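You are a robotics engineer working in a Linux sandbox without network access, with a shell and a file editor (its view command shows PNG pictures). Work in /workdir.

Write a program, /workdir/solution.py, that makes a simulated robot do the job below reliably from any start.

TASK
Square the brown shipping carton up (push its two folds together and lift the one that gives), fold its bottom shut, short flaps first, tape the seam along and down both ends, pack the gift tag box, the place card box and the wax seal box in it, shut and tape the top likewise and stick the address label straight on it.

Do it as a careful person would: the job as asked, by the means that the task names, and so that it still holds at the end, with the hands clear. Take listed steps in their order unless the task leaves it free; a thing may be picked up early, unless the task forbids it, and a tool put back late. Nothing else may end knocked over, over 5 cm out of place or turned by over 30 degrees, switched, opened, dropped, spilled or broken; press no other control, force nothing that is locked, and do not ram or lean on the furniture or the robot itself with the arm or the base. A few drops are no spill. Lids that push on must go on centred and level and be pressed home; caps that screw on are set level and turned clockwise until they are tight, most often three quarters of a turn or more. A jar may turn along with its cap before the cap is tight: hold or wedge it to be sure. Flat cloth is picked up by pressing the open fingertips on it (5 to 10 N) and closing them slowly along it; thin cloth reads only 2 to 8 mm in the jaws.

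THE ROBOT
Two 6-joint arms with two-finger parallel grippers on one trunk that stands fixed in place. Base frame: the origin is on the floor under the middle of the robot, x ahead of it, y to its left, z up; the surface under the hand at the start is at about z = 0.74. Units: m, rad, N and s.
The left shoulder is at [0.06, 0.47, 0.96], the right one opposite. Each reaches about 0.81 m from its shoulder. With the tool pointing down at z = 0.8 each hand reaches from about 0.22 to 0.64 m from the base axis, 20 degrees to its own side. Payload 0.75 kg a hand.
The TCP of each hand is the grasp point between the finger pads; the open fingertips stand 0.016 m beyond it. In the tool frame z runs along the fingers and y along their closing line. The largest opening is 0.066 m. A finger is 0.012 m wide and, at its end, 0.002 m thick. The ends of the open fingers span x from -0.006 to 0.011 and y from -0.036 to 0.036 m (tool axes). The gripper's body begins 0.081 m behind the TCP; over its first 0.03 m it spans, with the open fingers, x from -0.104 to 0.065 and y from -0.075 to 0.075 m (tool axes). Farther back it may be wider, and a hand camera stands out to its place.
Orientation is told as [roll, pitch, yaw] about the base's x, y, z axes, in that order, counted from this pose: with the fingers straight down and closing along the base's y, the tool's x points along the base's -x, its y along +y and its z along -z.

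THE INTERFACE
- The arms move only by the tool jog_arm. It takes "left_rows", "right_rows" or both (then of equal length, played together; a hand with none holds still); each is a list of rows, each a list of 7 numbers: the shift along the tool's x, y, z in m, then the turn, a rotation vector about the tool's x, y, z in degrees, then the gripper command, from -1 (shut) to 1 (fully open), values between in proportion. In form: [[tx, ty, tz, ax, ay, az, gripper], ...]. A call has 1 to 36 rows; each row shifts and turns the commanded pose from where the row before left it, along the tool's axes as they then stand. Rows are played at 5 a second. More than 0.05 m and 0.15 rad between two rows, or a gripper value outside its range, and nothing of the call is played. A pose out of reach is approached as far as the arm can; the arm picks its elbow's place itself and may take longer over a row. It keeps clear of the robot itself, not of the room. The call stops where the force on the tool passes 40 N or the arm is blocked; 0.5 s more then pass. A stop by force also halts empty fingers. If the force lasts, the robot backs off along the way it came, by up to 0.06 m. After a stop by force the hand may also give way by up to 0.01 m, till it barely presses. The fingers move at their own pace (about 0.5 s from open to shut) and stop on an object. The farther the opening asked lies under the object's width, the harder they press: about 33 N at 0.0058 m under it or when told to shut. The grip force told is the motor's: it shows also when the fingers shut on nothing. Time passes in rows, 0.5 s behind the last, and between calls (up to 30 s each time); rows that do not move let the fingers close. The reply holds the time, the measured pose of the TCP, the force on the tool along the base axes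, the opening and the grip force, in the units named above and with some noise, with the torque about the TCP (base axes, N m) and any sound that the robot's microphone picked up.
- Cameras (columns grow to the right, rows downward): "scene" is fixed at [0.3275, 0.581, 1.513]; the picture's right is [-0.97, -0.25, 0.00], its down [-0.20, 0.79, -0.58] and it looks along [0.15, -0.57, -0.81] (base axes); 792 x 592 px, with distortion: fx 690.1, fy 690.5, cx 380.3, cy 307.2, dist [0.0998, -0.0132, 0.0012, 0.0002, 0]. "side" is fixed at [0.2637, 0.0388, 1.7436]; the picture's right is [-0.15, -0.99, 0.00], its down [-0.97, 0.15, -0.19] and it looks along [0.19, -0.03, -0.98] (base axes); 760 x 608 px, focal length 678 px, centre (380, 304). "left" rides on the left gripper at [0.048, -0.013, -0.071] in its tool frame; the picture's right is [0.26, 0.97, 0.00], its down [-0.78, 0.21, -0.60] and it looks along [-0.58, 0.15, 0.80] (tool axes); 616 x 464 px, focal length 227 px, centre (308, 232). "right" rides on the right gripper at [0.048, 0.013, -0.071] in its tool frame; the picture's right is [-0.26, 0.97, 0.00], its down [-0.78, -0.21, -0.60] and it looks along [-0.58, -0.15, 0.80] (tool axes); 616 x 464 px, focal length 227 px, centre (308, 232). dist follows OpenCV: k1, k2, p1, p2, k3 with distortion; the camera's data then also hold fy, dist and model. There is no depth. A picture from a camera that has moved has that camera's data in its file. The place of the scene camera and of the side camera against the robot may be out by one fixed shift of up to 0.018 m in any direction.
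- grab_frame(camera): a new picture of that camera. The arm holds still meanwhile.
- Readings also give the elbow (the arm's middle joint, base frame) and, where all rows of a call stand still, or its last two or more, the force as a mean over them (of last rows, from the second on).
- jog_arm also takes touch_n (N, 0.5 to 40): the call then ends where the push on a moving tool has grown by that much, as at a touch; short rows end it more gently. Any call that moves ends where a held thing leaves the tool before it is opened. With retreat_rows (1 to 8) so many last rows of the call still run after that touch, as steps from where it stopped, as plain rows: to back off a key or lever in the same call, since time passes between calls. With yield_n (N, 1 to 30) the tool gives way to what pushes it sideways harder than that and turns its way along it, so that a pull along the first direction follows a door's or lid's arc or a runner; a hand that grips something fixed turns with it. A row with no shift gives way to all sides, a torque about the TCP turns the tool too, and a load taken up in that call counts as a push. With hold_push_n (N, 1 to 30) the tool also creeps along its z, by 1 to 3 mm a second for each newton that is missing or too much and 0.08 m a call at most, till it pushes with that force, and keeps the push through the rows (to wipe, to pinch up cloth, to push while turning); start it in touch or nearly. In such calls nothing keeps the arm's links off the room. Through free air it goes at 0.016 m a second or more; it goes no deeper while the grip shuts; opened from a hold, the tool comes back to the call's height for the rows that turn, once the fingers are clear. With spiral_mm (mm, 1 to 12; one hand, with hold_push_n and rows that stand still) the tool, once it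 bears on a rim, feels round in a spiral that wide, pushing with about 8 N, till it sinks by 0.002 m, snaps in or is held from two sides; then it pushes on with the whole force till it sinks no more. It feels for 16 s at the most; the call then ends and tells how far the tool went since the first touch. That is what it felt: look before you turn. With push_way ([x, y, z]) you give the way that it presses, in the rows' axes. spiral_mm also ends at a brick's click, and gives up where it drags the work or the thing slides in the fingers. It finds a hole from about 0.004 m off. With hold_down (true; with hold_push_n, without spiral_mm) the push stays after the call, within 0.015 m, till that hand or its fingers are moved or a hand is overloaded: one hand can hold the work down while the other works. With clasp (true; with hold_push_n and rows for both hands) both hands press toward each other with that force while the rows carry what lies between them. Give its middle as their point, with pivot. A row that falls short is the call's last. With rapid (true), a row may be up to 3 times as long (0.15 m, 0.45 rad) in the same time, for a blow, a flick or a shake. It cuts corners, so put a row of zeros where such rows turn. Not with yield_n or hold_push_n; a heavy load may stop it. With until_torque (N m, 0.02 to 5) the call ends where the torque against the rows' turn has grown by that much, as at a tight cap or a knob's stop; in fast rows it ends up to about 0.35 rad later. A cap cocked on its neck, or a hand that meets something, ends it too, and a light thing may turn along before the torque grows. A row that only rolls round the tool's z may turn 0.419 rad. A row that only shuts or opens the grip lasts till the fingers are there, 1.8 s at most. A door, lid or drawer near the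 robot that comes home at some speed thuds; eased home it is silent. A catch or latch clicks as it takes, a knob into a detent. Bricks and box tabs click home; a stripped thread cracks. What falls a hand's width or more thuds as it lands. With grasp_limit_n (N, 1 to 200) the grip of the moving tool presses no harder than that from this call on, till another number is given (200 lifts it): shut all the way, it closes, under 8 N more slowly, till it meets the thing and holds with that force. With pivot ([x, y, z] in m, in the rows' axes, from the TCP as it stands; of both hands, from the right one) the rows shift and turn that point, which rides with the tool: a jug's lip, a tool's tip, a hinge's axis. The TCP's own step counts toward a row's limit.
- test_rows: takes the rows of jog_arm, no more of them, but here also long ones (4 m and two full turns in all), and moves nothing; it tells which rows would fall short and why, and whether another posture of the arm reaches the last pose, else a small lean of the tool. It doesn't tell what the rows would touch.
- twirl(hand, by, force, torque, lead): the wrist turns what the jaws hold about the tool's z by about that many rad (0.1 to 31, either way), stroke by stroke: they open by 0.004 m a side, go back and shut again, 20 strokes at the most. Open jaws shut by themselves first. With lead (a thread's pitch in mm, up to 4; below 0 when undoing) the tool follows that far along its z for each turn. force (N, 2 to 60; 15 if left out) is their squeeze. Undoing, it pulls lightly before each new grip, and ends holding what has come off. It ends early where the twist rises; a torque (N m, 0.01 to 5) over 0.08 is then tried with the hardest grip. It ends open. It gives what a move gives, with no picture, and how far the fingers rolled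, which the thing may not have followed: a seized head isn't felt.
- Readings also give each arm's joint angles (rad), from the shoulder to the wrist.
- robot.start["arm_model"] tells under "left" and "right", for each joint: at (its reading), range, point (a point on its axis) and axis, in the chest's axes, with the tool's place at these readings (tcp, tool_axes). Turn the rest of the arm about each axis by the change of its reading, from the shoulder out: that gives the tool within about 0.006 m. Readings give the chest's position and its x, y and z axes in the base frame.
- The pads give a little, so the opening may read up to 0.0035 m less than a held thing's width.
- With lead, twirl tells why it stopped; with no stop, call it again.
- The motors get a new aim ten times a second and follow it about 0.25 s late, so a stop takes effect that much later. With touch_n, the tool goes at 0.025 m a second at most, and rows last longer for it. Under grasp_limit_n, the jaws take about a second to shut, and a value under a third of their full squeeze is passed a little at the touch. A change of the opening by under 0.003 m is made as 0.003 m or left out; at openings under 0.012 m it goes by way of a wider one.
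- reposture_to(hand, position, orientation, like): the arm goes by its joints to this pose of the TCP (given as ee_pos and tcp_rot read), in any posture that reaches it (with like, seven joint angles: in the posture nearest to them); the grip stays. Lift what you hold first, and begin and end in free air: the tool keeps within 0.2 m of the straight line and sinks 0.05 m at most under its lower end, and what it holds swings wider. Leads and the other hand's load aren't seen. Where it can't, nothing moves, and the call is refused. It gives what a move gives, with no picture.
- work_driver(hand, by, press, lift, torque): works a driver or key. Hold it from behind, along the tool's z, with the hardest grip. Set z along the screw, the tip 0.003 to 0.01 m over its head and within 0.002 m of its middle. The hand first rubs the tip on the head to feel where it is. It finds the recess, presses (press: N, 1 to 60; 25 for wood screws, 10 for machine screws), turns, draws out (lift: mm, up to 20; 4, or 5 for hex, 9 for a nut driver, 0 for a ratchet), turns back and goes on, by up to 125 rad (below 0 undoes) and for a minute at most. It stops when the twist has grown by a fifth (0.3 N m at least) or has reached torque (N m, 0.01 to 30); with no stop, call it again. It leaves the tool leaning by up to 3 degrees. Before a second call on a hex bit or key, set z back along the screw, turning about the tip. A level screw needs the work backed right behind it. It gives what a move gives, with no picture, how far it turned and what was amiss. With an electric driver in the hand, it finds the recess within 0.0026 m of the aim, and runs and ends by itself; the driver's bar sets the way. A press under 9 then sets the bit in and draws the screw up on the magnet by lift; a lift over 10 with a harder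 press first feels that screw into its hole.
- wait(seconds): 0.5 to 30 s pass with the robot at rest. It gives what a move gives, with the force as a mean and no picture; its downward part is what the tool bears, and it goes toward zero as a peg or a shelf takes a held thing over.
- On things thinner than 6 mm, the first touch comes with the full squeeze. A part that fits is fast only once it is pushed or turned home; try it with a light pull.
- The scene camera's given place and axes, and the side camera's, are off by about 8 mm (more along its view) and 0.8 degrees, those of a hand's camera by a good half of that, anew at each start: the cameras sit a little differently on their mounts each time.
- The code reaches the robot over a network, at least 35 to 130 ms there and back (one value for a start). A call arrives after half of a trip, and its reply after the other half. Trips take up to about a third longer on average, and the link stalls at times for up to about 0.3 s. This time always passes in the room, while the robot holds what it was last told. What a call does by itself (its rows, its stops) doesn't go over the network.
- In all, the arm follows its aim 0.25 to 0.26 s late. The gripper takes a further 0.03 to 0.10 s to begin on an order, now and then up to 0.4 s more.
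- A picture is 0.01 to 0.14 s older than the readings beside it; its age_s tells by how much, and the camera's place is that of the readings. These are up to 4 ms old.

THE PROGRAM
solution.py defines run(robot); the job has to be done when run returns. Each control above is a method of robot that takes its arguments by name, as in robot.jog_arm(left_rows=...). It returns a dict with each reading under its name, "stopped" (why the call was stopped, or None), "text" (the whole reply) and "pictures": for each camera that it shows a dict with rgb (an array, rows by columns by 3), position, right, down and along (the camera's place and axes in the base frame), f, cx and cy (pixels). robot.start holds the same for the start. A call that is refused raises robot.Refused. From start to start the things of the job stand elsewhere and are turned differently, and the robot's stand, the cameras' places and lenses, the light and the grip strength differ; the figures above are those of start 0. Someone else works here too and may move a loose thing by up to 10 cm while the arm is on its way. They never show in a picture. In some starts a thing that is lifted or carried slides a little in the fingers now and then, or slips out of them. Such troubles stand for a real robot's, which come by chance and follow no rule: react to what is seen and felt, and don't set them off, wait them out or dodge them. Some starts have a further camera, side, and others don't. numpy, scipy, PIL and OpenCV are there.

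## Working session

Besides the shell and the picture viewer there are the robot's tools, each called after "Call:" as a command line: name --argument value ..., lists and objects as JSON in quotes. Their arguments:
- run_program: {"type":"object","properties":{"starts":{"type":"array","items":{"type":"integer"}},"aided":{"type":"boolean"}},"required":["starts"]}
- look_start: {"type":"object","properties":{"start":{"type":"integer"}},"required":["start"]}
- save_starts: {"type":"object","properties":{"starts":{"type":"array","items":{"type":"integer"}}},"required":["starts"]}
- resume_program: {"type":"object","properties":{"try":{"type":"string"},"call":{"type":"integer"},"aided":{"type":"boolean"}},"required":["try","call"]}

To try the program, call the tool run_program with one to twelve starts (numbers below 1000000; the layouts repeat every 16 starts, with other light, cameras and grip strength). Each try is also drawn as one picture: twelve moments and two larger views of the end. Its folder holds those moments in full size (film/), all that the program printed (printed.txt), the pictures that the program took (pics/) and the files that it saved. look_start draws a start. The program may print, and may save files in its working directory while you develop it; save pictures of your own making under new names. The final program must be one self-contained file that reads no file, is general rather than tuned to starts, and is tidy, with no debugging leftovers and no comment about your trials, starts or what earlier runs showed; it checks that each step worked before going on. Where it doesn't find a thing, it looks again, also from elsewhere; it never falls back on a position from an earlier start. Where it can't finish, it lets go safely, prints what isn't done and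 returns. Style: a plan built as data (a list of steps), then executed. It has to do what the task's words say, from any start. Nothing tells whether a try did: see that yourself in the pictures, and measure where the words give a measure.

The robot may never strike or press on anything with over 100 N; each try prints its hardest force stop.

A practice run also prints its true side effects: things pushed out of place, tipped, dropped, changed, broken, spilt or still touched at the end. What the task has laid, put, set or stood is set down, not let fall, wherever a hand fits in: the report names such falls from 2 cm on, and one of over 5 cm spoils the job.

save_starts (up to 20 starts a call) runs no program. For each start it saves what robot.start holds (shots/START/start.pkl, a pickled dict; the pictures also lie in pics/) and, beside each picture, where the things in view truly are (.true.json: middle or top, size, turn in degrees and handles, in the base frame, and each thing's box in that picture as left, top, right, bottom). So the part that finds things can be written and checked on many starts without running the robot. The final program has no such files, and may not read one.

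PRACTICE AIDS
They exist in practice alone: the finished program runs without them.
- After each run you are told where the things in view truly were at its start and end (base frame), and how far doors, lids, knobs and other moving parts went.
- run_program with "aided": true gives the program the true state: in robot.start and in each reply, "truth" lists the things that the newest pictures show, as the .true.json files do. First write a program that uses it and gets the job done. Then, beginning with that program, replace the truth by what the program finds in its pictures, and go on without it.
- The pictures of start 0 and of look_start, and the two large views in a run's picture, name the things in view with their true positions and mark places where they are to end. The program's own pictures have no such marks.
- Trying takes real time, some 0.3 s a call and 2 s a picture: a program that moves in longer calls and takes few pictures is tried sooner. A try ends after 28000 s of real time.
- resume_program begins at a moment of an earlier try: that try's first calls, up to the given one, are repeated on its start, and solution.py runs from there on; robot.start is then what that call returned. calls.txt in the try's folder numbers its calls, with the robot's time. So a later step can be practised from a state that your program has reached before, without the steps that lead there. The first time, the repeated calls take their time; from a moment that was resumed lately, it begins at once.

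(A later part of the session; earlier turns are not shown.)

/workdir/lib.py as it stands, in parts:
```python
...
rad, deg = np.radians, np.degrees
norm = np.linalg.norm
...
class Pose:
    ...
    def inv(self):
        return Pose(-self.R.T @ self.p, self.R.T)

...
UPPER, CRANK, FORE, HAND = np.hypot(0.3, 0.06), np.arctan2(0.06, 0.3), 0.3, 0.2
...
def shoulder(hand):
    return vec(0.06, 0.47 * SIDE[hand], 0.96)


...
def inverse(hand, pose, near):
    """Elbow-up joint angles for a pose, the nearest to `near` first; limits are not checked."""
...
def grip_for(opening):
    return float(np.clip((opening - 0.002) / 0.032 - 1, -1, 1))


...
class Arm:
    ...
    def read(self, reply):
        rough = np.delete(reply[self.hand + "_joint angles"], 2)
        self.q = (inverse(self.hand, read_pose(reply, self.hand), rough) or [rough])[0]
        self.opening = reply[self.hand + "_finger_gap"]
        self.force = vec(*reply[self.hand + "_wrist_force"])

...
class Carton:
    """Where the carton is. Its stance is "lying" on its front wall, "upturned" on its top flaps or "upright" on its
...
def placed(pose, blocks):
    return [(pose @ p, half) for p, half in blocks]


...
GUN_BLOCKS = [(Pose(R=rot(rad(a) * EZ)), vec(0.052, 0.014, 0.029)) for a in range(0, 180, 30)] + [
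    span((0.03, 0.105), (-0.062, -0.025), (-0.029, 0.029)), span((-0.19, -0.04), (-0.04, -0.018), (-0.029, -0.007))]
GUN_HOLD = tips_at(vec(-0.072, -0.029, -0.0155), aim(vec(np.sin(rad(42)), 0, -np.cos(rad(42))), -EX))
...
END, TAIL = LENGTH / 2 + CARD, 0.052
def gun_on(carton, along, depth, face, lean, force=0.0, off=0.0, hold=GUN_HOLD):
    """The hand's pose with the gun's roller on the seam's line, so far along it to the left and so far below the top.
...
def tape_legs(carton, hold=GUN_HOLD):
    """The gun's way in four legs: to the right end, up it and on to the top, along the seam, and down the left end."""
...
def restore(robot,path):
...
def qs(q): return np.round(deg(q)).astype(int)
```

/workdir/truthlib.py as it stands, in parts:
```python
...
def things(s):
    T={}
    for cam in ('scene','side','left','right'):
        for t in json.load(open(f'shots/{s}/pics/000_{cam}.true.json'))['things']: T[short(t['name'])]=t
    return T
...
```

```bash
cd /workdir && cat src/b_vis.py src/z_dev.py dry.py mk last; cat t.py
```

```text
# ---------------------------------------------------------------- pictures

def camera_pose(picture):
    axes = np.column_stack([picture["right"], picture["down"], picture["along"]])
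    return Pose(picture["position"], Rotation.from_matrix(axes).as_matrix())


class View:
    """A picture with its camera. Its features are log brightness, log green/red and log green/blue."""

    def __init__(self, name, picture, pose, white=(5.45, 0, 0.02)):
        self.name, self.pose, self.rgb = name, pose, np.asarray(picture["rgb"])
        self.f = vec(picture["f"], picture.get("fy", picture["f"]))
        self.c = vec(picture["cx"], picture["cy"])
        self.dist = picture.get("dist")
        self.size = vec(*self.rgb.shape[1::-1])
        self.log = log = np.log(cv2.GaussianBlur(self.rgb.astype(np.float32), (0, 0), 0.6) + 12)
        self.feat = np.dstack([log.mean(2), log[..., 1] - log[..., 0], log[..., 1] - log[..., 2]])
        self.balance(white)

    def balance(self, white):
        """Stacks the features, counted from those of the bare table, on the picture's own colours."""
        self.white, self.maps = white, {}
        self.stack = np.dstack([self.feat - np.float32(white), np.exp(self.log)])

    def depth(self, points):
        return (np.asarray(points) - self.pose.p) @ self.pose.R[:, 2]

    def project(self, points, pose=None):
        pose = pose or self.pose
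        X = (np.asarray(points, float) - pose.p) @ pose.R
        xy = X[..., :2] / np.maximum(X[..., 2:], 1e-3)
        if self.dist is not None:
            k1, k2, p1, p2, k3 = self.dist
            x, y = xy[..., 0], xy[..., 1]
            r2 = np.minimum(x * x + y * y, 2.0)
            k = 1 + r2 * (k1 + r2 * (k2 + r2 * k3))
            xy = np.stack([x * k + 2 * p1 * x * y + p2 * (r2 + 2 * x * x),
                           y * k + p1 * (r2 + 2 * y * y) + 2 * p2 * x * y], -1)
        return xy * self.f + self.c

    def inside(self, uv, margin=2):
        return ((uv > margin) & (uv < self.size - 1 - margin)).all(-1)

    def sample(self, uv, image=None):
        image = self.feat if image is None else image
        flat = uv.reshape(-1, 2).astype(np.float32)
        grid = np.vstack([flat, np.zeros((1000 - len(flat) % 1000, 2), np.float32)]).reshape(-1, 1000, 2)
        out = cv2.remap(image, grid[..., 0], grid[..., 1], cv2.INTER_LINEAR, borderMode=cv2.BORDER_REPLICATE)
        return out.reshape((-1,) + image.shape[2:])[:len(flat)].reshape(uv.shape[:-1] + image.shape[2:])

    def across(self, points, along, outward):
        """Where edge points lie in the picture, the edge's normal there, and pixels per metre along it."""
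        uv = self.project(points)
        t = self.project(points + 1e-3 * along) - uv
        n = t[:, ::-1] * (-1, 1) / (norm(t, axis=1, keepdims=True) + 1e-12)
        k = ((self.project(points + 1e-3 * outward) - uv) * n).sum(1)
        return uv, n * np.where(k < 0, -1, 1)[:, None], np.abs(k) * 1e3

    def profile(self, uv, n, reach, image=None):
        """Half-pixel steps across an edge: the steps, what is seen there, and whether it is in the picture."""
        d = np.arange(-reach, reach + 0.01, 0.5)
        line = uv[:, None] + d[None, :, None] * n[:, None]
        t = (n[:, ::-1] * (-1.5, 1.5))[:, None]
        return d, sum(self.sample(line + k * t, image) for k in (-1, 0, 1)) / 3, self.inside(line)


def peak(d, score):
    """Place and height of each row's highest score."""
    k = np.clip(score.argmax(1), 1, len(d) - 2)
    a, b, c = (score[np.arange(len(k)), k + j] for j in (-1, 0, 1))
    return d[k] + 0.5 * np.clip(0.5 * (a - c) / np.minimum(a - 2 * b + c, -1e-9), -1, 1), b * (b >= a) * (b >= c)


def along_lines(lines, step):
    """Points on (from, to, outward) lines, with the lines' directions and outward directions."""
    out = []
    for a, b, outward in lines:
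        a, b = np.asarray(a, float), np.asarray(b, float)
        k = max(2, round(norm(b - a) / step))
        out.append([a + (b - a) * ((np.arange(k) + 0.5) / k)[:, None], np.tile(unit(b - a), (k, 1)),
                    np.tile(vec(*outward), (k, 1))])
    return [np.vstack(part) for part in zip(*out)]


def soften(r):
    """Residuals whose squares sum to a Cauchy loss."""
    return np.sign(r) * np.sqrt(np.log1p(r * r))


def table_grid(xs, ys, z):
    X, Y = np.meshgrid(xs, ys, indexing="ij")
    return np.stack([X, Y, np.full_like(X, z)], -1)


# ---------------------------------------------------------------- the cutting mat, as a ruler for all cameras

MAT_HALF = vec(0.2, 0.22, 0)
MAT_RIM = along_lines([((k * 0.2, -0.22, 0), (k * 0.2, 0.22, 0), (k, 0, 0)) for k in (1, -1)]
                      + [((-0.2, k * 0.22, 0), (0.2, k * 0.22, 0), (0, k, 0)) for k in (1, -1)], 0.005)
MAT_GRID = along_lines([((x, -0.2, 0), (x, 0.2, 0), EX) for x in np.arange(-0.18, 0.18, 0.05)]
                       + [((-0.18, y, 0), (0.18, y, 0), EY) for y in np.arange(-0.2, 0.21, 0.05)], 0.01)


def find_mat(views):
    """Middle of the mat: the place that holds the most green and the least bare table."""
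    grid = table_grid(np.arange(0.1, 1.0, 0.004), np.arange(-0.5, 0.5, 0.004), TABLE)
    score = np.zeros(grid.shape[:2], np.float32)
    for view in views:
        uv = view.project(grid)
        f = view.sample(uv)
        bare = (f[..., 0] > 4.9) & (np.abs(f[..., 1]) < 0.1) & (f[..., 2] < 0.15)
        score += ((f[..., 1] > 0.18) * 1.0 - bare) * view.inside(uv) / len(views)
    score = cv2.boxFilter(score, -1, (110, 100))
    return grid[np.unravel_index(score.argmax(), score.shape)] if score.max() > 0.08 else None


def mat_marks(view, mat, reach, grid):
    """Points of the mat's rim or grid lines, with where they are seen and the normal there."""
    points, along, outward = MAT_GRID if grid else MAT_RIM
    points = points + mat
    uv, n, scale = view.across(points, along, outward)
    ok = view.inside(uv, 6 if grid else -reach) & (view.depth(points) > 0.03) & (scale > (300 if grid else 100))
    points, uv, n = points[ok], uv[ok], n[ok]
    if not len(points):
        return points, uv, n
    d, f, seen = view.profile(uv, n, reach + 3)
    if grid:
        a, mid, b = f[:, 2:-10], f[:, 6:-6], f[:, 10:-2]
        good = (np.minimum(a[..., 1], b[..., 1]) > 0.15) & (np.abs(a[..., 0] - b[..., 0]) < 0.12)
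        score = (mid[..., 0] - 0.5 * (a[..., 0] + b[..., 0])) / 0.03
    else:
        a, b, light = f[:, :-12], f[:, 12:], np.exp(f[..., 0])
        good = ((a[..., 1] - b[..., 1] > 0.12) & (a[..., 1] > 0.1) & (b[..., 0] - a[..., 0] > 0.15)
                & (b[..., 2] < 0.17) & seen[:, :-12] & seen[:, 12:])
        score = (light[:, 7:-5] - light[:, 5:-7]) / 6
    off, height = peak(d[6:-6], score * good)
    return points[height > 1], (uv + off[:, None] * n)[height > 1], n[height > 1]


def table_white(view, mat):
    """The features of the bare table round the mat."""
    points = mat + MAT_RIM[0] + 0.015 * MAT_RIM[2]
    uv = view.project(points)
    f = view.sample(uv)[view.inside(uv) & (view.depth(points) > 0.03)]
    f = f[(f[:, 0] > 4.6) & (np.abs(f[:, 1]) < 0.13) & (np.abs(f[:, 2]) < 0.16)]
    return np.median(f[f[:, 0] >= np.median(f[:, 0])], 0) if len(f) > 20 else view.white


def align_to_mat(view, mat, shift, turn, reaches):
    """Moves the view's camera so that the mat fits. Returns the fit's information matrix, or None."""
    given, x = view.pose, np.zeros(6)

    def moved(x):
        return Pose(given.p + x[:3], rot(x[3:]) @ given.R)

    def misses(x):
        return ((view.project(points, moved(x)) - uv) * n).sum(1)

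    for reach in reaches:
        marks = [mat_marks(view, mat, reach, grid) for grid in ((False, True) if reach <= 3 else (False,))]
        points, uv, n = (np.vstack(part) for part in zip(*marks))
        if len(points) < 25:
            view.pose = given
            return None
        fit = least_squares(lambda x: np.r_[0.5 * soften(misses(x) / max(0.4, reach / 6)), x[:3] / shift, x[3:] / turn],
                            x, x_scale=[0.01] * 3 + [0.03] * 3, max_nfev=30)
        x = fit.x
        view.pose = moved(x)
    if np.mean(np.abs(misses(x)) < 0.7) < 0.85:
        view.pose = given
        return None
    view.grid_marks = len(marks[-1][0])
    return fit.jac.T @ fit.jac


# ---- dev harness
import os, sys, pickle, time
np.set_printoptions(precision=4, suppress=True, linewidth=200)
LOG=[]; TRUTH={}; NCALL=[0]
def short(n): return n.replace('brown shipping carton','C').replace(' ','_')
class Spy:
    def __init__(s,robot): s._r=robot; s.start=robot.start; s.Refused=robot.Refused; s.rig=None; s.note(robot.start)
    def note(s,rep):
        for t in rep.get('truth',[]): TRUTH[short(t['name'])]=dict(t,call=NCALL[0])
    def __getattr__(s,name):
        def f(**kw):
            rep=getattr(s._r,name)(**kw); NCALL[0]+=1; s.note(rep)
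            if rep['stopped']: print(f'[{NCALL[0]}] STOP',rep['stopped'][:110])
            extra=[l for l in rep['text'].split('\n') if not l.startswith(('stops so far','t:','left_','right_','chest','left joints','right joints','stopped','taken'))]
            if extra: print(f'[{NCALL[0]}]   >>',extra)
            LOG.append(dict(n=NCALL[0],name=name,state=state(s.rig) if s.rig else None,kw={k:v for k,v in kw.items() if not k.endswith('_rows')},hands=[k[:-5] for k in kw if k.endswith('_rows')],
                rep={k:v for k,v in rep.items() if k!='pictures'},
                cams={k:{a:b for a,b in c.items() if a!='rgb'} for k,c in rep.get('pictures',{}).items()},
                arms={h:dict(aim=a.aim.copy(),trend=a.trend.copy(),bias=a.bias.copy(),cmd=(a.command.p,a.command.R),err=a.error.copy(),load=a.load,push=a.push.copy()) for h,a in s.rig.arms.items()} if s.rig else None))
            for k,c in rep.get('pictures',{}).items():
                os.makedirs('im',exist_ok=True); cv2.imwrite(f'im/{NCALL[0]:03d}_{k}.png',np.asarray(c['rgb'])[...,::-1])
            return rep
        return f
def plain(o):
    if isinstance(o,Arm): return {'@':'ArmRef','hand':o.hand}
    if type(o).__name__ in globals() and hasattr(o,'__dict__'): return {'@':type(o).__name__,**{k:plain(v) for k,v in o.__dict__.items()}}
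    if isinstance(o,dict): return {k:plain(v) for k,v in o.items()}
    if isinstance(o,(list,tuple)): return type(o)(plain(v) for v in o)
    return o
def unplain(o,rig=None):
    if isinstance(o,dict):
        if o.get('@')=='ArmRef': return rig.arms[o['hand']]
        if '@' in o:
            x=object.__new__(globals()[o['@']]); x.__dict__.update({k:unplain(v,rig) for k,v in o.items() if k!='@'}); return x
        return {k:unplain(v,rig) for k,v in o.items()}
    if isinstance(o,(list,tuple)): return type(o)(unplain(v,rig) for v in o)
    return o
def state(rig):
    return pickle.loads(pickle.dumps(dict(n=NCALL[0],truth=TRUTH,arms={h:plain(a.__dict__) for h,a in rig.arms.items()},rig=plain({k:v for k,v in rig.__dict__.items() if k not in('robot','reply','arms','left','right')}))))
def checkpoint(rig,name):
    pickle.dump(state(rig),open(f'ck_{name}.pkl','wb')); print(f'== checkpoint {name} call {NCALL[0]} t={rig.reply.get("t")}')
def restore(robot,path):
    if isinstance(path,tuple):
        import glob
        d=glob.glob(f'/workdir/runs/{path[0]:03d}_*')[0]; e=[e for e in pickle.load(open(d+'/log.pkl','rb')) if e['n']==path[1]][0]
        st=e.get('state')
        if st is None:
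            st=pickle.load(open(sorted(glob.glob(d+'/ck_*.pkl'))[0],'rb')); st['n']=e['n']
            for h,a in e['arms'].items(): st['arms'][h].update(aim=a['aim'],trend=a['trend'],bias=a['bias'],command=plain(Pose(*a['cmd'])),push=a['push'],load=a['load'])
    else: st=pickle.load(open(path,'rb'))
    rig=object.__new__(Cell); rig.things={}; rig.robot=robot; rig.arms={}; rig.reply=robot.start if robot else {}
    for h,d in st['arms'].items():
        a=object.__new__(Arm); a.point=TIP; a.held=[]; a.adrift=False; a.__dict__.update(unplain(d)); rig.arms[h]=a
    rig.left,rig.right=rig.arms['left'],rig.arms['right']; rig.__dict__.update(unplain(st['rig'],rig)); NCALL[0]=st['n']; TRUTH.update(st['truth'])
    if robot and 'left_ee_pos' in robot.start and robot.start.get('t'):
        for a in rig.arms.values(): a.read(robot.start)
    return rig
def say(rig,tag,*arms):
    for a in arms or rig.arms.values():
        p,g=a.pose,a.goal
        print(f"[{NCALL[0]} t={rig.reply['t']}] {tag} {a.hand[0]} tip{np.round(p(TIP),3)} e{np.round((p(TIP)-g(TIP))*1e3,1)} r{np.round(deg(rotvec(p.R@g.R.T)),1)} F{a.force} gap{a.opening}")
def tcarton(tag=''):
    c=TRUTH.get('C_inside'); n=max(v['call'] for v in TRUTH.values())
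    print('   ',tag,c['top'],c['yaw'],' '.join(f"{k[2:].replace('_flap','').replace('_bottom','B').replace('_top','T').replace('_wall','W')}={v['now']:.0f}" for k,v in sorted(TRUTH.items()) if 'now' in v and v['call']>=n-1))
def draw(view,blocks,col=(255,0,0),k=1,im=None):
    if im is None: im=cv2.resize(view.rgb[...,::-1],None,fx=k,fy=k,interpolation=cv2.INTER_CUBIC)
    for pose,half in blocks:
        P=pose(CORNERS*half)
        if view.depth(P).min()<0.005: continue
        uv=np.int32(((view.project(P)+0.5)*k-0.5)*16)
        for i in range(8):
            for j in range(i):
                if np.sum(CORNERS[i]!=CORNERS[j])==1: cv2.line(im,tuple(uv[i]),tuple(uv[j]),col,1,cv2.LINE_AA,4)
    return im
def crop(view,im,centre,size,k=1,out=480):
    uv=(view.project(centre)+0.5)*k; r=size/2*view.f[0]/view.depth(centre)*k
    M=np.array([[out/2/r,0,out/2-uv[0]*out/2/r],[0,out/2/r,out/2-uv[1]*out/2/r]])
    return cv2.warpAffine(im,M,(out,out),flags=cv2.INTER_CUBIC)
def snap(rig,*names):
    return [rig.look(n) for n in names or rig.fixed]
def run(robot):
    sys.stdout=open('out.txt','w',buffering=1)
    spy=Spy(robot)
    rig=restore(spy,RESUME) if RESUME else Cell(spy)
    spy.rig=rig
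    try: main(rig)
    except Exception as e:
        import traceback; traceback.print_exc(file=sys.stdout)
    finally: pickle.dump(LOG,open('log.pkl','wb'))
RESUME=None
def ortho(view,origin,a,b,ra,rb,k=3000,grid=0.01):
    A=np.arange(ra[0],ra[1],1/k); B=np.arange(rb[1],rb[0],-1/k)
    P=origin+A[None,:,None]*a+B[:,None,None]*b
    uv=view.project(P).astype(np.float32); im=cv2.remap(np.ascontiguousarray(view.rgb[...,::-1]),uv[...,0],uv[...,1],cv2.INTER_CUBIC)
    if grid:
        ov=im.copy()
        for t in np.arange(np.ceil(ra[0]/grid),ra[1]/grid):
            x=int((t*grid-ra[0])*k); cv2.line(ov,(x,0),(x,im.shape[0]),(255,0,0) if t%5 else (0,0,255),1)
            if t%2==0: cv2.putText(im,f'{t*grid*1000:.0f}',(x-12,12),0,0.4,(0,0,255)); cv2.putText(ov,f'{t*grid*1000:.0f}',(x-12,12),0,0.4,(0,0,255))
        for t in np.arange(np.ceil(rb[0]/grid),rb[1]/grid):
            y=int((rb[1]-t*grid)*k); cv2.line(ov,(0,y),(im.shape[1],y),(255,0,0) if t%5 else (0,0,255),1)
            if t%2==0: cv2.putText(im,f'{t*grid*1000:.0f}',(0,y+4),0,0.4,(0,0,255)); cv2.putText(ov,f'{t*grid*1000:.0f}',(0,y+4),0,0.4,(0,0,255))
        im=cv2.addWeighted(im,0.7,ov,0.3,0)
    return im

SHOTS=[]
def shot(rig,name,centre,size=0.2,tag='',out=380,flip=False):
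    v=rig.look(name); im=crop(v,np.ascontiguousarray(v.rgb[...,::-1]),np.asarray(centre,float),size,1,out)
    if flip: im=np.ascontiguousarray(im[::-1,::-1])
    cv2.putText(im,f'{NCALL[0]} {tag}',(4,16),0,0.5,(0,0,255),2); SHOTS.append(im)
    S=SHOTS+[np.zeros_like(im)]*(-len(SHOTS)%4); cv2.imwrite('shots.png',np.vstack([np.hstack(S[i:i+4]) for i in range(0,len(S),4)])); return v
def lying(x): return level(x)+CARD*EZ
def tilt(d,t): return d*np.sin(rad(t))-EZ*np.cos(rad(t))
def show(views,blocks,centre,size=0.45,tag='',out=380):
    for v in views:
        im=crop(v,draw(v,blocks,k=2),np.asarray(centre,float),size,2,out)
        cv2.putText(im,f'{NCALL[0]} {tag}',(4,16),0,0.5,(0,0,255),2); SHOTS.append(im)
    S=SHOTS+[np.zeros_like(im)]*(-len(SHOTS)%4); cv2.imwrite('shots.png',np.vstack([np.hstack(S[i:i+4]) for i in range(0,len(S),4)]))
def cs(c): return f'{c.stance} {np.round(c.x[:2],4)} {np.round(deg(c.x[2:]),1)}'
def keep(views,name): pickle.dump([plain({k:v for k,v in dict(name=w.name,rgb=w.rgb,f=w.f,c=w.c,dist=w.dist,pose=w.pose,white=w.white).items()}) for w in views],open(f'views_{name}.pkl','wb'))
def kept(path):
    out=[]
    for d in unplain(pickle.load(open(path,'rb'))): out.append(View(d['name'],dict(rgb=d['rgb'],f=d['f'][0],fy=d['f'][1],cx=d['c'][0],cy=d['c'][1],dist=d['dist']),d['pose'],d['white']))
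    return out

def gunpose(p,phi,t):
    a=-(np.cos(rad(phi))*t+np.sin(rad(phi))*EZ); c=np.cross(EZ,t)
    Rg=np.column_stack([a,np.cross(c,a),c]); return Pose(p-Rg@ROLLER,Rg)@GUN_HOLD
def tgun(rig,tag=''):
    g=TRUTH['red_tape_gun']; P=rig.left.pose@GUN_HOLD.inv(); print('   gun',tag,np.round((np.array(g['centre'])-P((-0.035,-0.014,0)))*1e3),g['yaw'],g['tilt'],'roller',np.round(P(ROLLER),4))

def qs(q): return np.round(deg(q)).astype(int)
# kinematic dry run of solution.py (RESUME runs only): arms reach their aim exactly
import sys,os,io; os.environ["DRY"]="1"
os.makedirs('/tmp/dry',exist_ok=True)
ns={}; exec(compile(open('/workdir/solution.py').read(),'solution.py','exec'),ns); os.chdir('/tmp/dry')
np=ns['np']; import pickle
START=pickle.load(open('/workdir/shots/15/start.pkl','rb'))
class Fake:
    start=START; Refused=Exception; t=0
    def rep(s,pics={}):
        r=dict(stopped=None,text='',t=round(s.t,1),pictures=pics)
        for h,a in rig.arms.items():
            p=ns['forward'](h,a.aim); r[h+'_ee_pos']=p.p; r[h+'_tcp_rot']=ns['Rotation'].from_matrix(p.R@ns['DOWN']).as_euler('xyz')
            r[h+'_joint angles']=np.insert(a.aim,2,0); r[h+'_finger_gap']=0.02; r[h+'_wrist_force']=[0,0,0]; r[h+'_wrist_torque']=[0,0,0]; r[h+'_grip_force']=0
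        return r
    def jog_arm(s,**k): s.t+=0.6+0.2*len(k.get('left_rows') or k.get('right_rows')); return s.rep()
    def wait(s,seconds): s.t+=seconds; return s.rep()
    def reposture_to(s,**k): return s.rep()
    def grab_frame(s,camera): return s.rep({camera:START['pictures'][camera]})
rig=ns['restore'](Fake(),ns['RESUME']); rig.reply=rig.robot.rep()
out=sys.stdout
if '-v' not in sys.argv: sys.stdout=io.StringIO()
try: ns['main'](rig); print('dry ok, t=',rig.robot.t,file=out)
except Exception:
    import traceback; print(''.join(traceback.format_exc().splitlines(True)[3:])[-900:],file=out)
#!/bin/bash
cd /workdir; cat src/[a-y]_*.py src/z_dev.py > lib.py; cat lib.py "$@" > solution.py; python3 -m py_compile solution.py
#!/bin/bash
cd /workdir; for d in $(ls -d runs/* | tail -${1:-1}); do echo "## $d"; cut -c1-${W:-200} $d/out.txt; cp $d/shots.png v/s.png 2>/dev/null; done
exec(open('lib.py').read())
rig=restore(None,'runs/059_start15/ck_top.pkl'); L,R=rig.left,rig.right
for a in (L,R): a.error[:]=0
L.grip=grip_for(0.022); L.held=placed(GUN_HOLD.inv(),GUN_BLOCKS); R.grip=-1
c=Carton('upright',np.r_[0.4,0,rad(-80),rad(90),[rad(90)]*4]); print('drag',gun_on(c,0,0,0,50,10).push,gun_on(c,END,0,90,50,10).push)
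for st in ('upright','upturned'):
  for yaw in (-70,-80,-90,-100,-110):
    row=''
    for x,y in ((0.38,0),(0.38,0.04),(0.42,0),(0.42,0.04),(0.475,0.04),(0.475,0.08)):
        c=Carton(st,np.r_[x,y,rad(yaw),rad(90),[rad(90)]*4]); legs=tape_legs(c); path=sum(legs,[])+[gun_on(c,END,TAIL,90,56)]
        w=Way(L,[path]); h=Way(R,[[flat_on(c,0.03,0.033,0.07),flat_on(c,0.03,0.033,0),flat_on(c,0.03,-0.045,0.02),flat_on(c,-0.06,-0.045,0.02),flat_on(c,-0.06,0.028,0)]])
        if w.path is None or h.path is None: row+=f'| {"-" if w.path is None else "L"} {"-" if h.path is None else "R"}'.ljust(26); continue
        T=L.trace(path,w.q); Hh=R.trace(h.path,h.q); e=min(L.ease(q) for q in T)
        cl=lambda a,b: min(clearance(arm_blocks(L,p),arm_blocks(R,q)) for p in a for q in b)*1e3
        row+=f'| {e:.2f}{"+" if w.q[4]>0 else "-"} {min(R.ease(q) for q in Hh):.2f} {cl(T[:11],Hh[1:2]):3.0f} {cl(T[10:11],Hh[2:4]):3.0f} {cl(T[11:14],Hh[3:4]):3.0f}'.ljust(26)
    print(st[:4],yaw,row)
```

```bash
cd /workdir && ./mk && cat > t.py <<'E'
exec(open('lib.py').read())
rig=restore(None,'runs/059_start15/ck_top.pkl'); L,R=rig.left,rig.right
for a in (L,R): a.error[:]=0
L.grip=grip_for(0.022); L.held=placed(GUN_HOLD.inv(),GUN_BLOCKS); R.grip=-1
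for st,yaw,x,y in (('upright',-75,0.413,0.006),('upturned',-80,0.42,0.04)):
    c=Carton(st,np.r_[x,y,rad(yaw),rad(90),[rad(90)]*4]); legs=tape_legs(c); path=sum(legs,[])+[gun_on(c,END,TAIL,90,56)]
    print(st,yaw,x,y)
    for p in path:
        w=p.p-HAND*p.R[:,2]; print(np.round(p.p,3),np.round(p.R[:,2],2),'wrist',np.round(w,3),round(norm(w-shoulder('left')),3),[qs(q) for q in inverse('left',p,np.zeros(6))])
E
python3 t.py; sed -n '/^def main/,$p' runs/047_start15/solution.py; sed -n '/^def main/,$p' runs/044_start15/solution.py
```

```text
upright -75 0.413 0.006
[ 0.438 -0.083  1.073] [ 0.8  -0.11 -0.59] wrist [ 0.278 -0.06   1.191] 0.618 []
[ 0.444 -0.107  1.019] [ 0.78 -0.03 -0.63] wrist [ 0.289 -0.101  1.144] 0.642 []
[ 0.447 -0.118  0.968] [ 0.76  0.03 -0.65] wrist [ 0.295 -0.123  1.098] 0.652 []
[ 0.442 -0.099  0.968] [ 0.76  0.03 -0.65] wrist [ 0.289 -0.104  1.098] 0.633 []
[ 0.442 -0.099  0.968] [ 0.76  0.03 -0.65] wrist [ 0.289 -0.104  1.098] 0.633 []
[ 0.44  -0.092  0.995] [ 0.77  0.   -0.64] wrist [ 0.287 -0.093  1.123] 0.628 []
[ 0.434 -0.071  1.016] [ 0.79 -0.07 -0.61] wrist [ 0.277 -0.057  1.138] 0.597 [array([ 68,  51,  31, -47,  73, -82]), array([ 68,  51,  31, 133, -73,  98])]
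[ 0.432 -0.06   1.02 ] [ 0.8 -0.1 -0.6] wrist [ 0.272 -0.04   1.139] 0.58 [array([ 67,  44,  45, -49,  67, -75]), array([ 67,  44,  45, 131, -67, 105])]
[ 0.428 -0.046  1.022] [ 0.8  -0.13 -0.58] wrist [ 0.267 -0.02   1.137] 0.561 [array([ 67,  38,  56, -52,  62, -69]), array([ 67,  38,  56, 128, -62, 111])]
[ 0.425 -0.035  1.021] [ 0.81 -0.15 -0.57] wrist [ 0.263 -0.004  1.135] 0.545 [array([ 67,  34,  63, -54,  58, -64]), array([ 67,  34,  63, 126, -58, 116])]
[0.414 0.008 1.021] [ 0.81 -0.15 -0.57] wrist [0.252 0.038 1.135] 0.504 [array([ 66,  25,  79, -57,  54, -58]), array([ 66,  25,  79, 123, -54, 122])]
[0.402 0.051 1.021] [ 0.81 -0.15 -0.57] wrist [0.24  0.081 1.135] 0.463 [array([ 65,  17,  92, -60,  51, -54]), array([ 65,  17,  92, 120, -51, 126])]
[0.384 0.116 1.013] [ 0.82 -0.21 -0.53] wrist [0.219 0.158 1.119] 0.385 [array([ 63,   4, 112, -71,  43, -37]), array([ 63,   4, 112, 109, -43, 143])]
[0.363 0.196 0.992] [ 0.85 -0.3  -0.43] wrist [0.193 0.257 1.078] 0.277 [array([  58,   -8,  137, -101,   35,    0]), array([ 58,  -8, 137,  79, -35, 180])]
[0.353 0.233 0.984] [ 0.86 -0.33 -0.39] wrist [0.181 0.3   1.062] 0.233 [array([  55,  -13,  146, -115,   34,   15]), array([  55,  -13,  146,   65,  -34, -165])]
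[0.351 0.239 0.982] [ 0.86 -0.33 -0.39] wrist [0.18  0.306 1.061] 0.227 [array([  54,  -14,  147, -116,   34,   16]), array([  54,  -14,  147,   64,  -34, -164])]
[0.35  0.244 0.977] [ 0.86 -0.33 -0.39] wrist [0.179 0.31  1.056] 0.221 [array([  53,  -14,  149, -118,   34,   18]), array([  53,  -14,  149,   62,  -34, -162])]
[0.35  0.245 0.971] [ 0.86 -0.33 -0.39] wrist [0.178 0.312 1.05 ] 0.217 [array([  53,  -13,  149, -120,   35,   21]), array([  53,  -13,  149,   60,  -35, -159])]
[0.35  0.245 0.946] [ 0.86 -0.33 -0.39] wrist [0.178 0.312 1.025] 0.208 [array([  53,   -8,  151, -128,   39,   31]), array([  53,   -8,  151,   52,  -39, -149])]
[0.35  0.245 0.919] [ 0.86 -0.33 -0.39] wrist [0.178 0.312 0.998] 0.201 [array([  53,   -1,  153, -135,   44,   40]), array([  53,   -1,  153,   45,  -44, -140])]
[0.364 0.193 0.954] [ 0.81 -0.17 -0.55] wrist [0.201 0.227 1.065] 0.3 [array([ 60,  -1, 132, -85,  39, -23]), array([ 60,  -1, 132,  95, -39, 157])]
upturned -80 0.42 0.04
[ 0.437 -0.05   1.147] [ 0.79 -0.18 -0.59] wrist [ 0.28  -0.014  1.265] 0.613 []
[ 0.441 -0.075  1.093] [ 0.77 -0.1  -0.63] wrist [ 0.287 -0.056  1.219] 0.629 []
[ 0.443 -0.086  1.043] [ 0.76 -0.04 -0.65] wrist [ 0.291 -0.078  1.172] 0.631 []
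[ 0.44  -0.067  1.043] [ 0.76 -0.04 -0.65] wrist [ 0.287 -0.058  1.172] 0.613 []
[ 0.44  -0.067  1.043] [ 0.76 -0.04 -0.65] wrist [ 0.287 -0.058  1.172] 0.613 []
[ 0.439 -0.06   1.069] [ 0.77 -0.06 -0.64] wrist [ 0.285 -0.048  1.197] 0.612 []
[ 0.435 -0.038  1.09 ] [ 0.78 -0.14 -0.61] wrist [ 0.279 -0.01   1.213] 0.585 [array([ 66,  38,  41, -44,  71, -90]), array([ 66,  38,  41, 136, -71,  90])]
[ 0.433 -0.027  1.094] [ 0.78 -0.17 -0.6 ] wrist [0.276 0.007 1.213] 0.57 [array([ 65,  33,  51, -45,  65, -85]), array([ 65,  33,  51, 135, -65,  95])]
[ 0.43  -0.014  1.096] [ 0.79 -0.2  -0.58] wrist [0.272 0.027 1.212] 0.552 [array([ 64,  28,  60, -46,  60, -80]), array([ 64,  28,  60, 134, -60, 100])]
[ 0.428 -0.001  1.095] [ 0.79 -0.22 -0.57] wrist [0.27  0.043 1.209] 0.537 [array([ 64,  24,  66, -47,  57, -76]), array([ 64,  24,  66, 133, -57, 104])]
[0.421 0.041 1.095] [ 0.79 -0.22 -0.57] wrist [0.262 0.085 1.209] 0.501 [array([ 62,  15,  80, -49,  52, -74]), array([ 62,  15,  80, 131, -52, 106])]
[0.413 0.086 1.095] [ 0.79 -0.22 -0.57] wrist [0.254 0.13  1.209] 0.464 [array([ 60,   7,  91, -50,  49, -72]), array([ 60,   7,  91, 130, -49, 108])]
[0.401 0.153 1.087] [ 0.8  -0.28 -0.53] wrist [0.24  0.208 1.193] 0.394 [array([ 55,  -6, 110, -55,  38, -63]), array([ 55,  -6, 110, 125, -38, 117])]
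[0.387 0.234 1.066] [ 0.82 -0.38 -0.43] wrist [0.223 0.309 1.152] 0.299 [array([ 45, -21, 132, -74,  19, -40]), array([ 45, -21, 132, 106, -19, 140])]
[0.38  0.272 1.058] [ 0.83 -0.4  -0.39] wrist [0.215 0.353 1.136] 0.263 [array([ 37, -27, 140, -88,  10, -26]), array([ 37, -27, 140,  92, -10, 154])]
[0.379 0.278 1.056] [ 0.83 -0.4  -0.39] wrist [0.214 0.359 1.135] 0.258 [array([ 36, -28, 141, -89,   9, -25]), array([ 36, -28, 141,  91,  -9, 155])]
[0.378 0.282 1.052] [ 0.83 -0.4  -0.39] wrist [0.213 0.363 1.13 ] 0.253 [array([ 35, -28, 142, -96,   8, -19]), array([ 35, -28, 142,  84,  -8, 161])]
[0.378 0.284 1.045] [ 0.83 -0.4  -0.39] wrist [0.213 0.365 1.124] 0.247 [array([  35,  -27,  143, -106,    8,   -9]), array([ 35, -27, 143,  74,  -8, 171])]
[0.378 0.284 1.02 ] [ 0.83 -0.4  -0.39] wrist [0.213 0.365 1.099] 0.232 [array([  35,  -24,  146, -138,   12,   23]), array([  35,  -24,  146,   42,  -12, -157])]
[0.378 0.284 0.993] [ 0.83 -0.4  -0.39] wrist [0.213 0.365 1.072] 0.217 [array([  35,  -20,  149,   26,  -18, -140]), array([  35,  -20,  149, -154,   18,   40])]
[0.387 0.231 1.028] [ 0.8  -0.24 -0.55] wrist [0.228 0.278 1.139] 0.312 [array([ 49, -15, 129, -65,  29, -57]), array([ 49, -15, 129, 115, -29, 123])]
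def main(rig):
    L,R=rig.left,rig.right; H=GUN_HOLD
    c=Carton('upturned',np.r_[0.4338,0.0373,rad(-76),rad(87.4),[rad(90)]*4]); u,w=c.u,c.w; t=-u
    shut=c.blocks()
    top=c.level.p+(c.rim+CARD/2)*EZ
    for a in (30,60,90):
        n=np.sin(rad(a))*t+np.cos(rad(a))*EZ; L.push=-10*n+2*np.cross(np.cross(EZ,t),n)
        rig.move({L:gunpose(top+0.105*t-0.002*EZ+0.0155*n,38,t)},0.03)
    say(rig,'corner',L); tgun(rig); tcarton()
    rig.move({L:gunpose(top+0.121*t-0.045*EZ,38,t)},0.03); say(rig,'down',L); tgun(rig); tcarton(); clr(rig,shut,'down')
    def peek(phi):
        L.push=0*t; rig.move({L:gunpose(top+0.15*t-0.045*EZ,phi,t)},0.05); shot(rig,'scene',top+0.1*t,0.2,'peek'); shot(rig,'left',top+0.1*t,0.2,'peek')
    peek(38)
    rig.move({L:gunpose(top+0.135*t-0.005*EZ,38,t)},0.05); rig.move({L:gunpose(top+0.135*t-0.005*EZ,29,t)},0.05); clr(rig,shut,'14')
    L.push=-8*t; rig.move({L:gunpose(top+0.121*t-0.005*EZ,29,t)},0.03); say(rig,'on',L)
    rig.move({L:gunpose(top+0.121*t-0.045*EZ,29,t)},0.03); say(rig,'down',L); tgun(rig); tcarton(); clr(rig,shut,'down')
    peek(38)
def main(rig):
    L,R=rig.left,rig.right; H=GUN_HOLD
    c=Carton('upturned',rig.cx); u,w=c.u,c.w; t=-u
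    shut=Carton('upturned',np.r_[c.x[:4],[rad(90)]*4]).blocks()
    top=c.level.p+(c.rim+CARD/2)*EZ
    G=Pose(vec(0.594,0.295,0.769),rot(rad(-90)*EZ))
    L.grip=0.4
    rig.swing({L:G@H+0.12*EZ}); rig.move({L:G@H+0.045*EZ}); rig.settle(L); rig.move({L:G@H},0.1)
    rig.grip({L:-1},4); say(rig,'shut',L)
    L.load=(0.4,H.inv()((-0.005,-0.008,-0.003))); L.point=H.inv()(ROLLER)
    rig.move({L:G@H+0.25*EZ},0.15)
    rig.swing({L:gunpose(top+0.12*EZ-0.1*u,40,t)}); clr(rig,c.blocks(),'up')
    R.grip=-1
    RR=aim(slant(w,68),EZ); E=vec(-0.001,0,0.016)
    def hold(du,h,dw=0.028): return Pose(top+du*u+dw*w+h*EZ-RR@E,RR)
    rig.swing({R:R.solve(hold(-0.04,0.075,-0.03)+0.1*u,vec(0,0,0,-1.5,1.2,-1.5))}); clr(rig,c.blocks(),'R')
    rig.move({R:hold(-0.04,0.06)}); rig.settle(R); R.point=vec(-0.012,0,-0.012); R.push=-12*EZ
    rig.move({R:hold(-0.04,0.0)},0.05); say(rig,'hold',R); clr(rig,shut,'hold'); shot(rig,'scene',top,0.4,'hold'); tcarton()
    rig.move({L:gunpose(top+0.11*EZ+0.13*u,45,t)}); clr(rig,shut,'over')
    rig.move({L:gunpose(top+0.03*EZ+0.145*u,56,t)},0.1); rig.settle(L); clr(rig,shut,'56'); say(rig,'ready'); 
    shot(rig,'scene',top,0.4,'ready'); shot(rig,'side',top,0.4,'ready'); shot(rig,'right',top+0.1*u,0.3,'ready',flip=True); tgun(rig); tcarton()
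    checkpoint(rig,'ready')
    rig.move({L:gunpose(top-0.018*EZ+0.135*u,56,t)},0.05); say(rig,'beside',L); clr(rig,shut,'beside')
    L.push=5*t; rig.move({L:gunpose(top-0.018*EZ+0.12*u,56,t)},0.03); say(rig,'wall',L); tgun(rig); tcarton(); shot(rig,'side',top+0.1*u,0.25,'wall')
    rig.move({L:gunpose(top-0.0*EZ+0.12*u,56,t)},0.03); say(rig,'edge',L); tgun(rig)
    for a in (30,60,90):
        n=np.cos(rad(a))*u+np.sin(rad(a))*EZ; L.push=-6*n
        rig.move({L:gunpose(top+0.104*u-0.002*EZ+0.014*n,56,t)},0.03)
    say(rig,'top',L); tgun(rig); shot(rig,'right',top+0.1*u,0.25,'top',flip=True)
    rig.move({L:gunpose(top+0.05*u+0.012*EZ,56,t)},0.04); say(rig,'along',L); clr(rig,shut,'along'); tgun(rig); tcarton()
    shot(rig,'right',top+0.08*u,0.25,'along',flip=True); shot(rig,'side',top+0.08*u,0.25,'along')
    checkpoint(rig,'along')
```

View /workdir/start0/pics/000_scene.png

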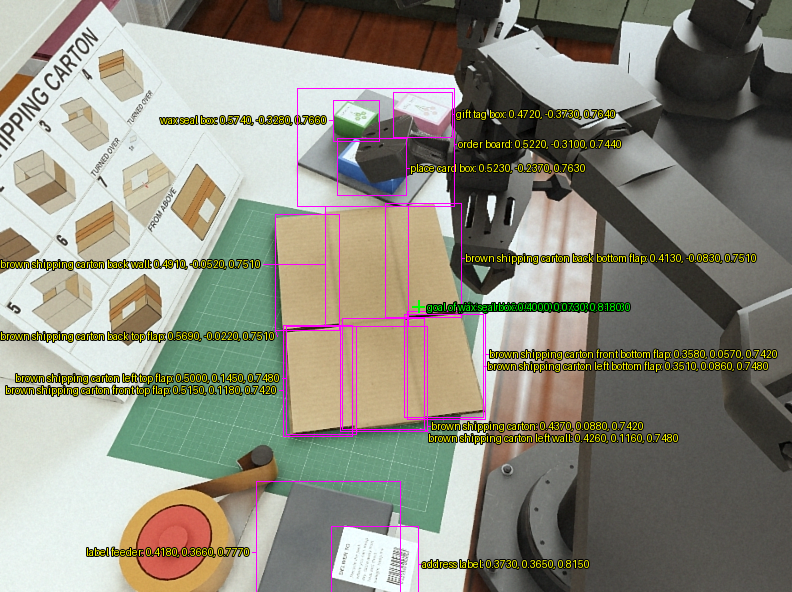

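```bash
cd /workdir && cat truthlib.py && cat > t.py <<'E'
from truthlib import *
import numpy as np, pickle
T=things(15); 
for k,v in T.items(): print(k,{a:b for a,b in v.items() if a not in('name','box')})
for s in range(16):
    T=things(s); row=f'{s:2d} '
    for k in T:
        if any(w in k for w in ('feeder','gun','board','box')) and 'goal' not in k:
            t=T[k]; p=t.get('centre',t.get('top')); row+=f"{k[:7]} ({p[0]:.2f},{p[1]:.2f},{t['yaw']:.0f}) "
    print(row)
print(pickle.load(open('runs/046_start15/ck_taped.pkl','rb'))['truth'].keys())
E
python3 t.py
```

```text
from lib import *
import json
def things(s):
    T={}
    for cam in ('scene','side','left','right'):
        for t in json.load(open(f'shots/{s}/pics/000_{cam}.true.json'))['things']: T[short(t['name'])]=t
    return T
if __name__=='__main__':
  print({k:(v.get('centre'),v.get('size'),v.get('yaw')) for k,v in things(15).items() if k[0]!='C'})
  ims=[]
  for s in range(16):
    T=things(s); im=np.full((260,390,3),255,np.uint8)
    def px(p): return np.int32(np.c_[195-p[:,1]*300,260-(p[:,0]-0.1)*300]*16)
    def rect(c,size,yaw,col):
        P=np.array([[1,1],[1,-1],[-1,-1],[-1,1]])*np.array(size[:2])/2@rot(rad(yaw)*EZ)[:2,:2].T+c[:2]; cv2.polylines(im,[px(P)],True,col,1,cv2.LINE_AA,4)
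    for x in (0.3,0.4,0.5,0.6): cv2.polylines(im,[px(np.array([[x,-.6],[x,.6]]))],False,(225,225,225),1,8,4)
    for y in (-.4,-.2,0,.2,.4): cv2.polylines(im,[px(np.array([[.1,y],[.9,y]]))],False,(225,225,225),1,8,4)
    for k,t in T.items():
        if k.startswith('C') or 'size' not in t: continue
        rect(np.array(t['centre']),t['size'],t['yaw'],(0,0,255) if 'gun' in k else (0,0,0))
    c=T['C_inside']; u=heading(rad(c['yaw'])); rect(np.array(c['top'])+0.0395*np.cross(EZ,u)+0.075*u,(0.36,0.243),c['yaw'],(0,120,200))
    cv2.putText(im,str(s),(5,20),0,0.6,(0,0,0),2); cv2.rectangle(im,(0,0),(389,259),(0,0,0)); ims.append(im)
  cv2.imwrite('v/a.png',np.vstack([np.hstack(ims[i:i+4]) for i in range(0,16,4)]))
C {'centre': [0.482, 0.034, 0.742], 'size': [0.21, 0.091, 0.004], 'yaw': -87.0, 'tilt': 0, 'foot_top_z': [0.74, 0.743]}
gift_tag_box {'centre': [0.605, -0.354, 0.764], 'size': [0.05, 0.085, 0.032], 'yaw': -165.0, 'tilt': 0, 'foot_top_z': [0.748, 0.78]}
C_inside {'top': [0.443, 0.032, 0.818], 'size': [0.198, 0.138], 'yaw': -87.0}
place_card_box {'centre': [0.462, -0.381, 0.763], 'size': [0.054, 0.1, 0.03], 'yaw': -165.0, 'tilt': 0, 'foot_top_z': [0.748, 0.778]}
wax_seal_box {'centre': [0.513, -0.29, 0.766], 'size': [0.045, 0.06, 0.036], 'yaw': -165.0, 'tilt': 0, 'foot_top_z': [0.748, 0.784]}
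address_label {'centre': [0.383, 0.266, 0.815], 'size': [0.05, 0.076, 0.0], 'yaw': -103.0, 'tilt': 0, 'foot_top_z': [0.815, 0.816]}
C_left_bottom_flap {'centre': [0.401, 0.06, 0.748], 'handles': [[0.372, 0.034, 0.749]], 'moves': 'turns', 'axis': [0.05, -1.0, 0.03], 'pivot': [0.439, 0.062, 0.748], 'now': 0.0, 'shut_open': [90.0, 0.0]}
C_front_bottom_flap {'centre': [0.399, 0.029, 0.742], 'handles': [[0.367, 0.062, 0.742]], 'moves': 'turns', 'axis': [-0.05, 1.0, 0.0], 'pivot': [0.437, 0.031, 0.742], 'now': 0.0, 'shut_open': [90.0, 0.0]}
C_left_wall {'centre': [0.481, 0.064, 0.748], 'moves': 'turns', 'axis': [-1.0, -0.05, 0.0], 'pivot': [0.485, -0.011, 0.749], 'now': 2.0, 'shut_open': [90.0, 0.0]}
label_feeder {'centre': [0.427, 0.256, 0.777], 'size': [0.12, 0.118, 0.075], 'yaw': -103.0, 'tilt': 0, 'foot_top_z': [0.74, 0.815]}
C_back_bottom_flap {'centre': [0.406, -0.12, 0.751], 'handles': [[0.378, -0.156, 0.751]], 'moves': 'turns', 'axis': [0.05, -1.0, 0.0], 'pivot': [0.444, -0.118, 0.751], 'now': 0.0, 'shut_open': [90.0, 0.0]}
C_left_top_flap {'centre': [0.561, 0.068, 0.748], 'handles': [[0.59, 0.069, 0.748]], 'moves': 'turns', 'axis': [-0.05, 1.0, -0.03], 'pivot': [0.522, 0.066, 0.748], 'now': 0.0, 'shut_open': [90.0, 0.0]}
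C_front_top_flap {'centre': [0.566, 0.038, 0.742], 'handles': [[0.596, 0.039, 0.742]], 'moves': 'turns', 'axis': [0.05, -1.0, 0.0], 'pivot': [0.528, 0.036, 0.742], 'now': 0.0, 'shut_open': [90.0, 0.0]}
C_back_wall {'centre': [0.49, -0.116, 0.751], 'moves': 'turns', 'axis': [-1.0, -0.05, 0.0], 'pivot': [0.495, -0.221, 0.749], 'now': 178.0, 'shut_open': [90.0, 0.0]}
C_back_top_flap {'centre': [0.574, -0.112, 0.751], 'handles': [[0.603, -0.11, 0.751]], 'moves': 'turns', 'axis': [-0.05, 1.0, 0.0], 'pivot': [0.535, -0.114, 0.751], 'now': 0.0, 'shut_open': [90.0, 0.0]}
red_tape_gun {'centre': [0.58, 0.33, 0.769], 'size': [0.307, 0.125, 0.058], 'yaw': -90.0, 'tilt': 0, 'foot_top_z': [0.74, 0.798], 'handles': [[0.563, 0.424, 0.769]]}
 0 gift_ta (0.47,-0.37,73) place_c (0.52,-0.24,73) wax_sea (0.57,-0.33,73) order_b (0.52,-0.31,73) label_f (0.42,0.37,-90) 
 1 gift_ta (0.64,-0.35,154) place_c (0.51,-0.27,154) wax_sea (0.61,-0.24,154) label_f (0.49,0.48,-76) order_b (0.58,-0.29,154) 
 2 gift_ta (0.52,-0.24,-111) place_c (0.46,-0.37,-111) wax_sea (0.42,-0.28,-111) label_f (0.48,0.34,-79) order_b (0.47,-0.30,-111) 
 3 gift_ta (0.43,-0.32,15) place_c (0.57,-0.29,15) wax_sea (0.52,-0.39,15) label_f (0.37,0.33,-80) 
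 4 gift_ta (0.37,-0.23,-39) place_c (0.47,-0.33,-39) wax_sea (0.37,-0.34,-39) 
 5 gift_ta (0.39,-0.28,-17) place_c (0.53,-0.33,-17) wax_sea (0.44,-0.38,-17) order_b (0.46,-0.33,-17) label_f (0.34,0.35,-73) 
 6 gift_ta (0.52,-0.45,-141) place_c (0.40,-0.54,-141) wax_sea (0.41,-0.43,-141) label_f (0.35,0.26,-118) 
 7 gift_ta (0.44,-0.43,69) place_c (0.50,-0.30,69) wax_sea (0.54,-0.39,69) label_f (0.37,0.35,-81) 
 8 gift_ta (0.45,-0.43,-111) place_c (0.39,-0.56,-111) wax_sea (0.34,-0.47,-111) label_f (0.34,0.22,-111) order_b (0.39,-0.49,-111) red_tap (0.52,0.28,-88) 
 9 gift_ta (0.46,-0.34,-104) place_c (0.42,-0.47,-104) wax_sea (0.36,-0.39,-104) order_b (0.41,-0.40,-104) label_f (0.37,0.24,-100) 
10 gift_ta (0.39,-0.40,53) place_c (0.48,-0.29,53) wax_sea (0.50,-0.40,53) label_f (0.37,0.29,-94) order_b (0.46,-0.36,53) 
11 gift_ta (0.52,-0.28,-16) place_c (0.65,-0.34,-16) wax_sea (0.56,-0.39,-16) label_f (0.47,0.28,-60) 
12 gift_ta (0.47,-0.35,-155) place_c (0.33,-0.41,-155) wax_sea (0.37,-0.31,-155) label_f (0.34,0.38,-108) 
13 gift_ta (0.39,-0.46,62) place_c (0.47,-0.34,62) wax_sea (0.50,-0.43,62) order_b (0.45,-0.41,62) 
14 gift_ta (0.42,-0.32,-23) place_c (0.55,-0.39,-23) wax_sea (0.45,-0.43,-23) label_f (0.41,0.26,-107) order_b (0.48,-0.38,-23) 
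15 gift_ta (0.60,-0.35,-165) place_c (0.46,-0.38,-165) wax_sea (0.51,-0.29,-165) label_f (0.43,0.26,-103) red_tap (0.58,0.33,-90) 
dict_keys(['C', 'gift_tag_box', 'C_inside', 'place_card_box', 'wax_seal_box', 'address_label', 'C_right_bottom_flap', 'C_back_bottom_flap', 'red_tape_gun', 'C_right_wall', 'C_front_bottom_flap', 'C_back_wall', 'C_left_bottom_flap', 'C_back_top_flap', 'C_left_wall', 'C_front_top_flap', 'C_left_top_flap', 'label_feeder', 'C_right_top_flap', 'order_board', 'carton_leaflet'])
```

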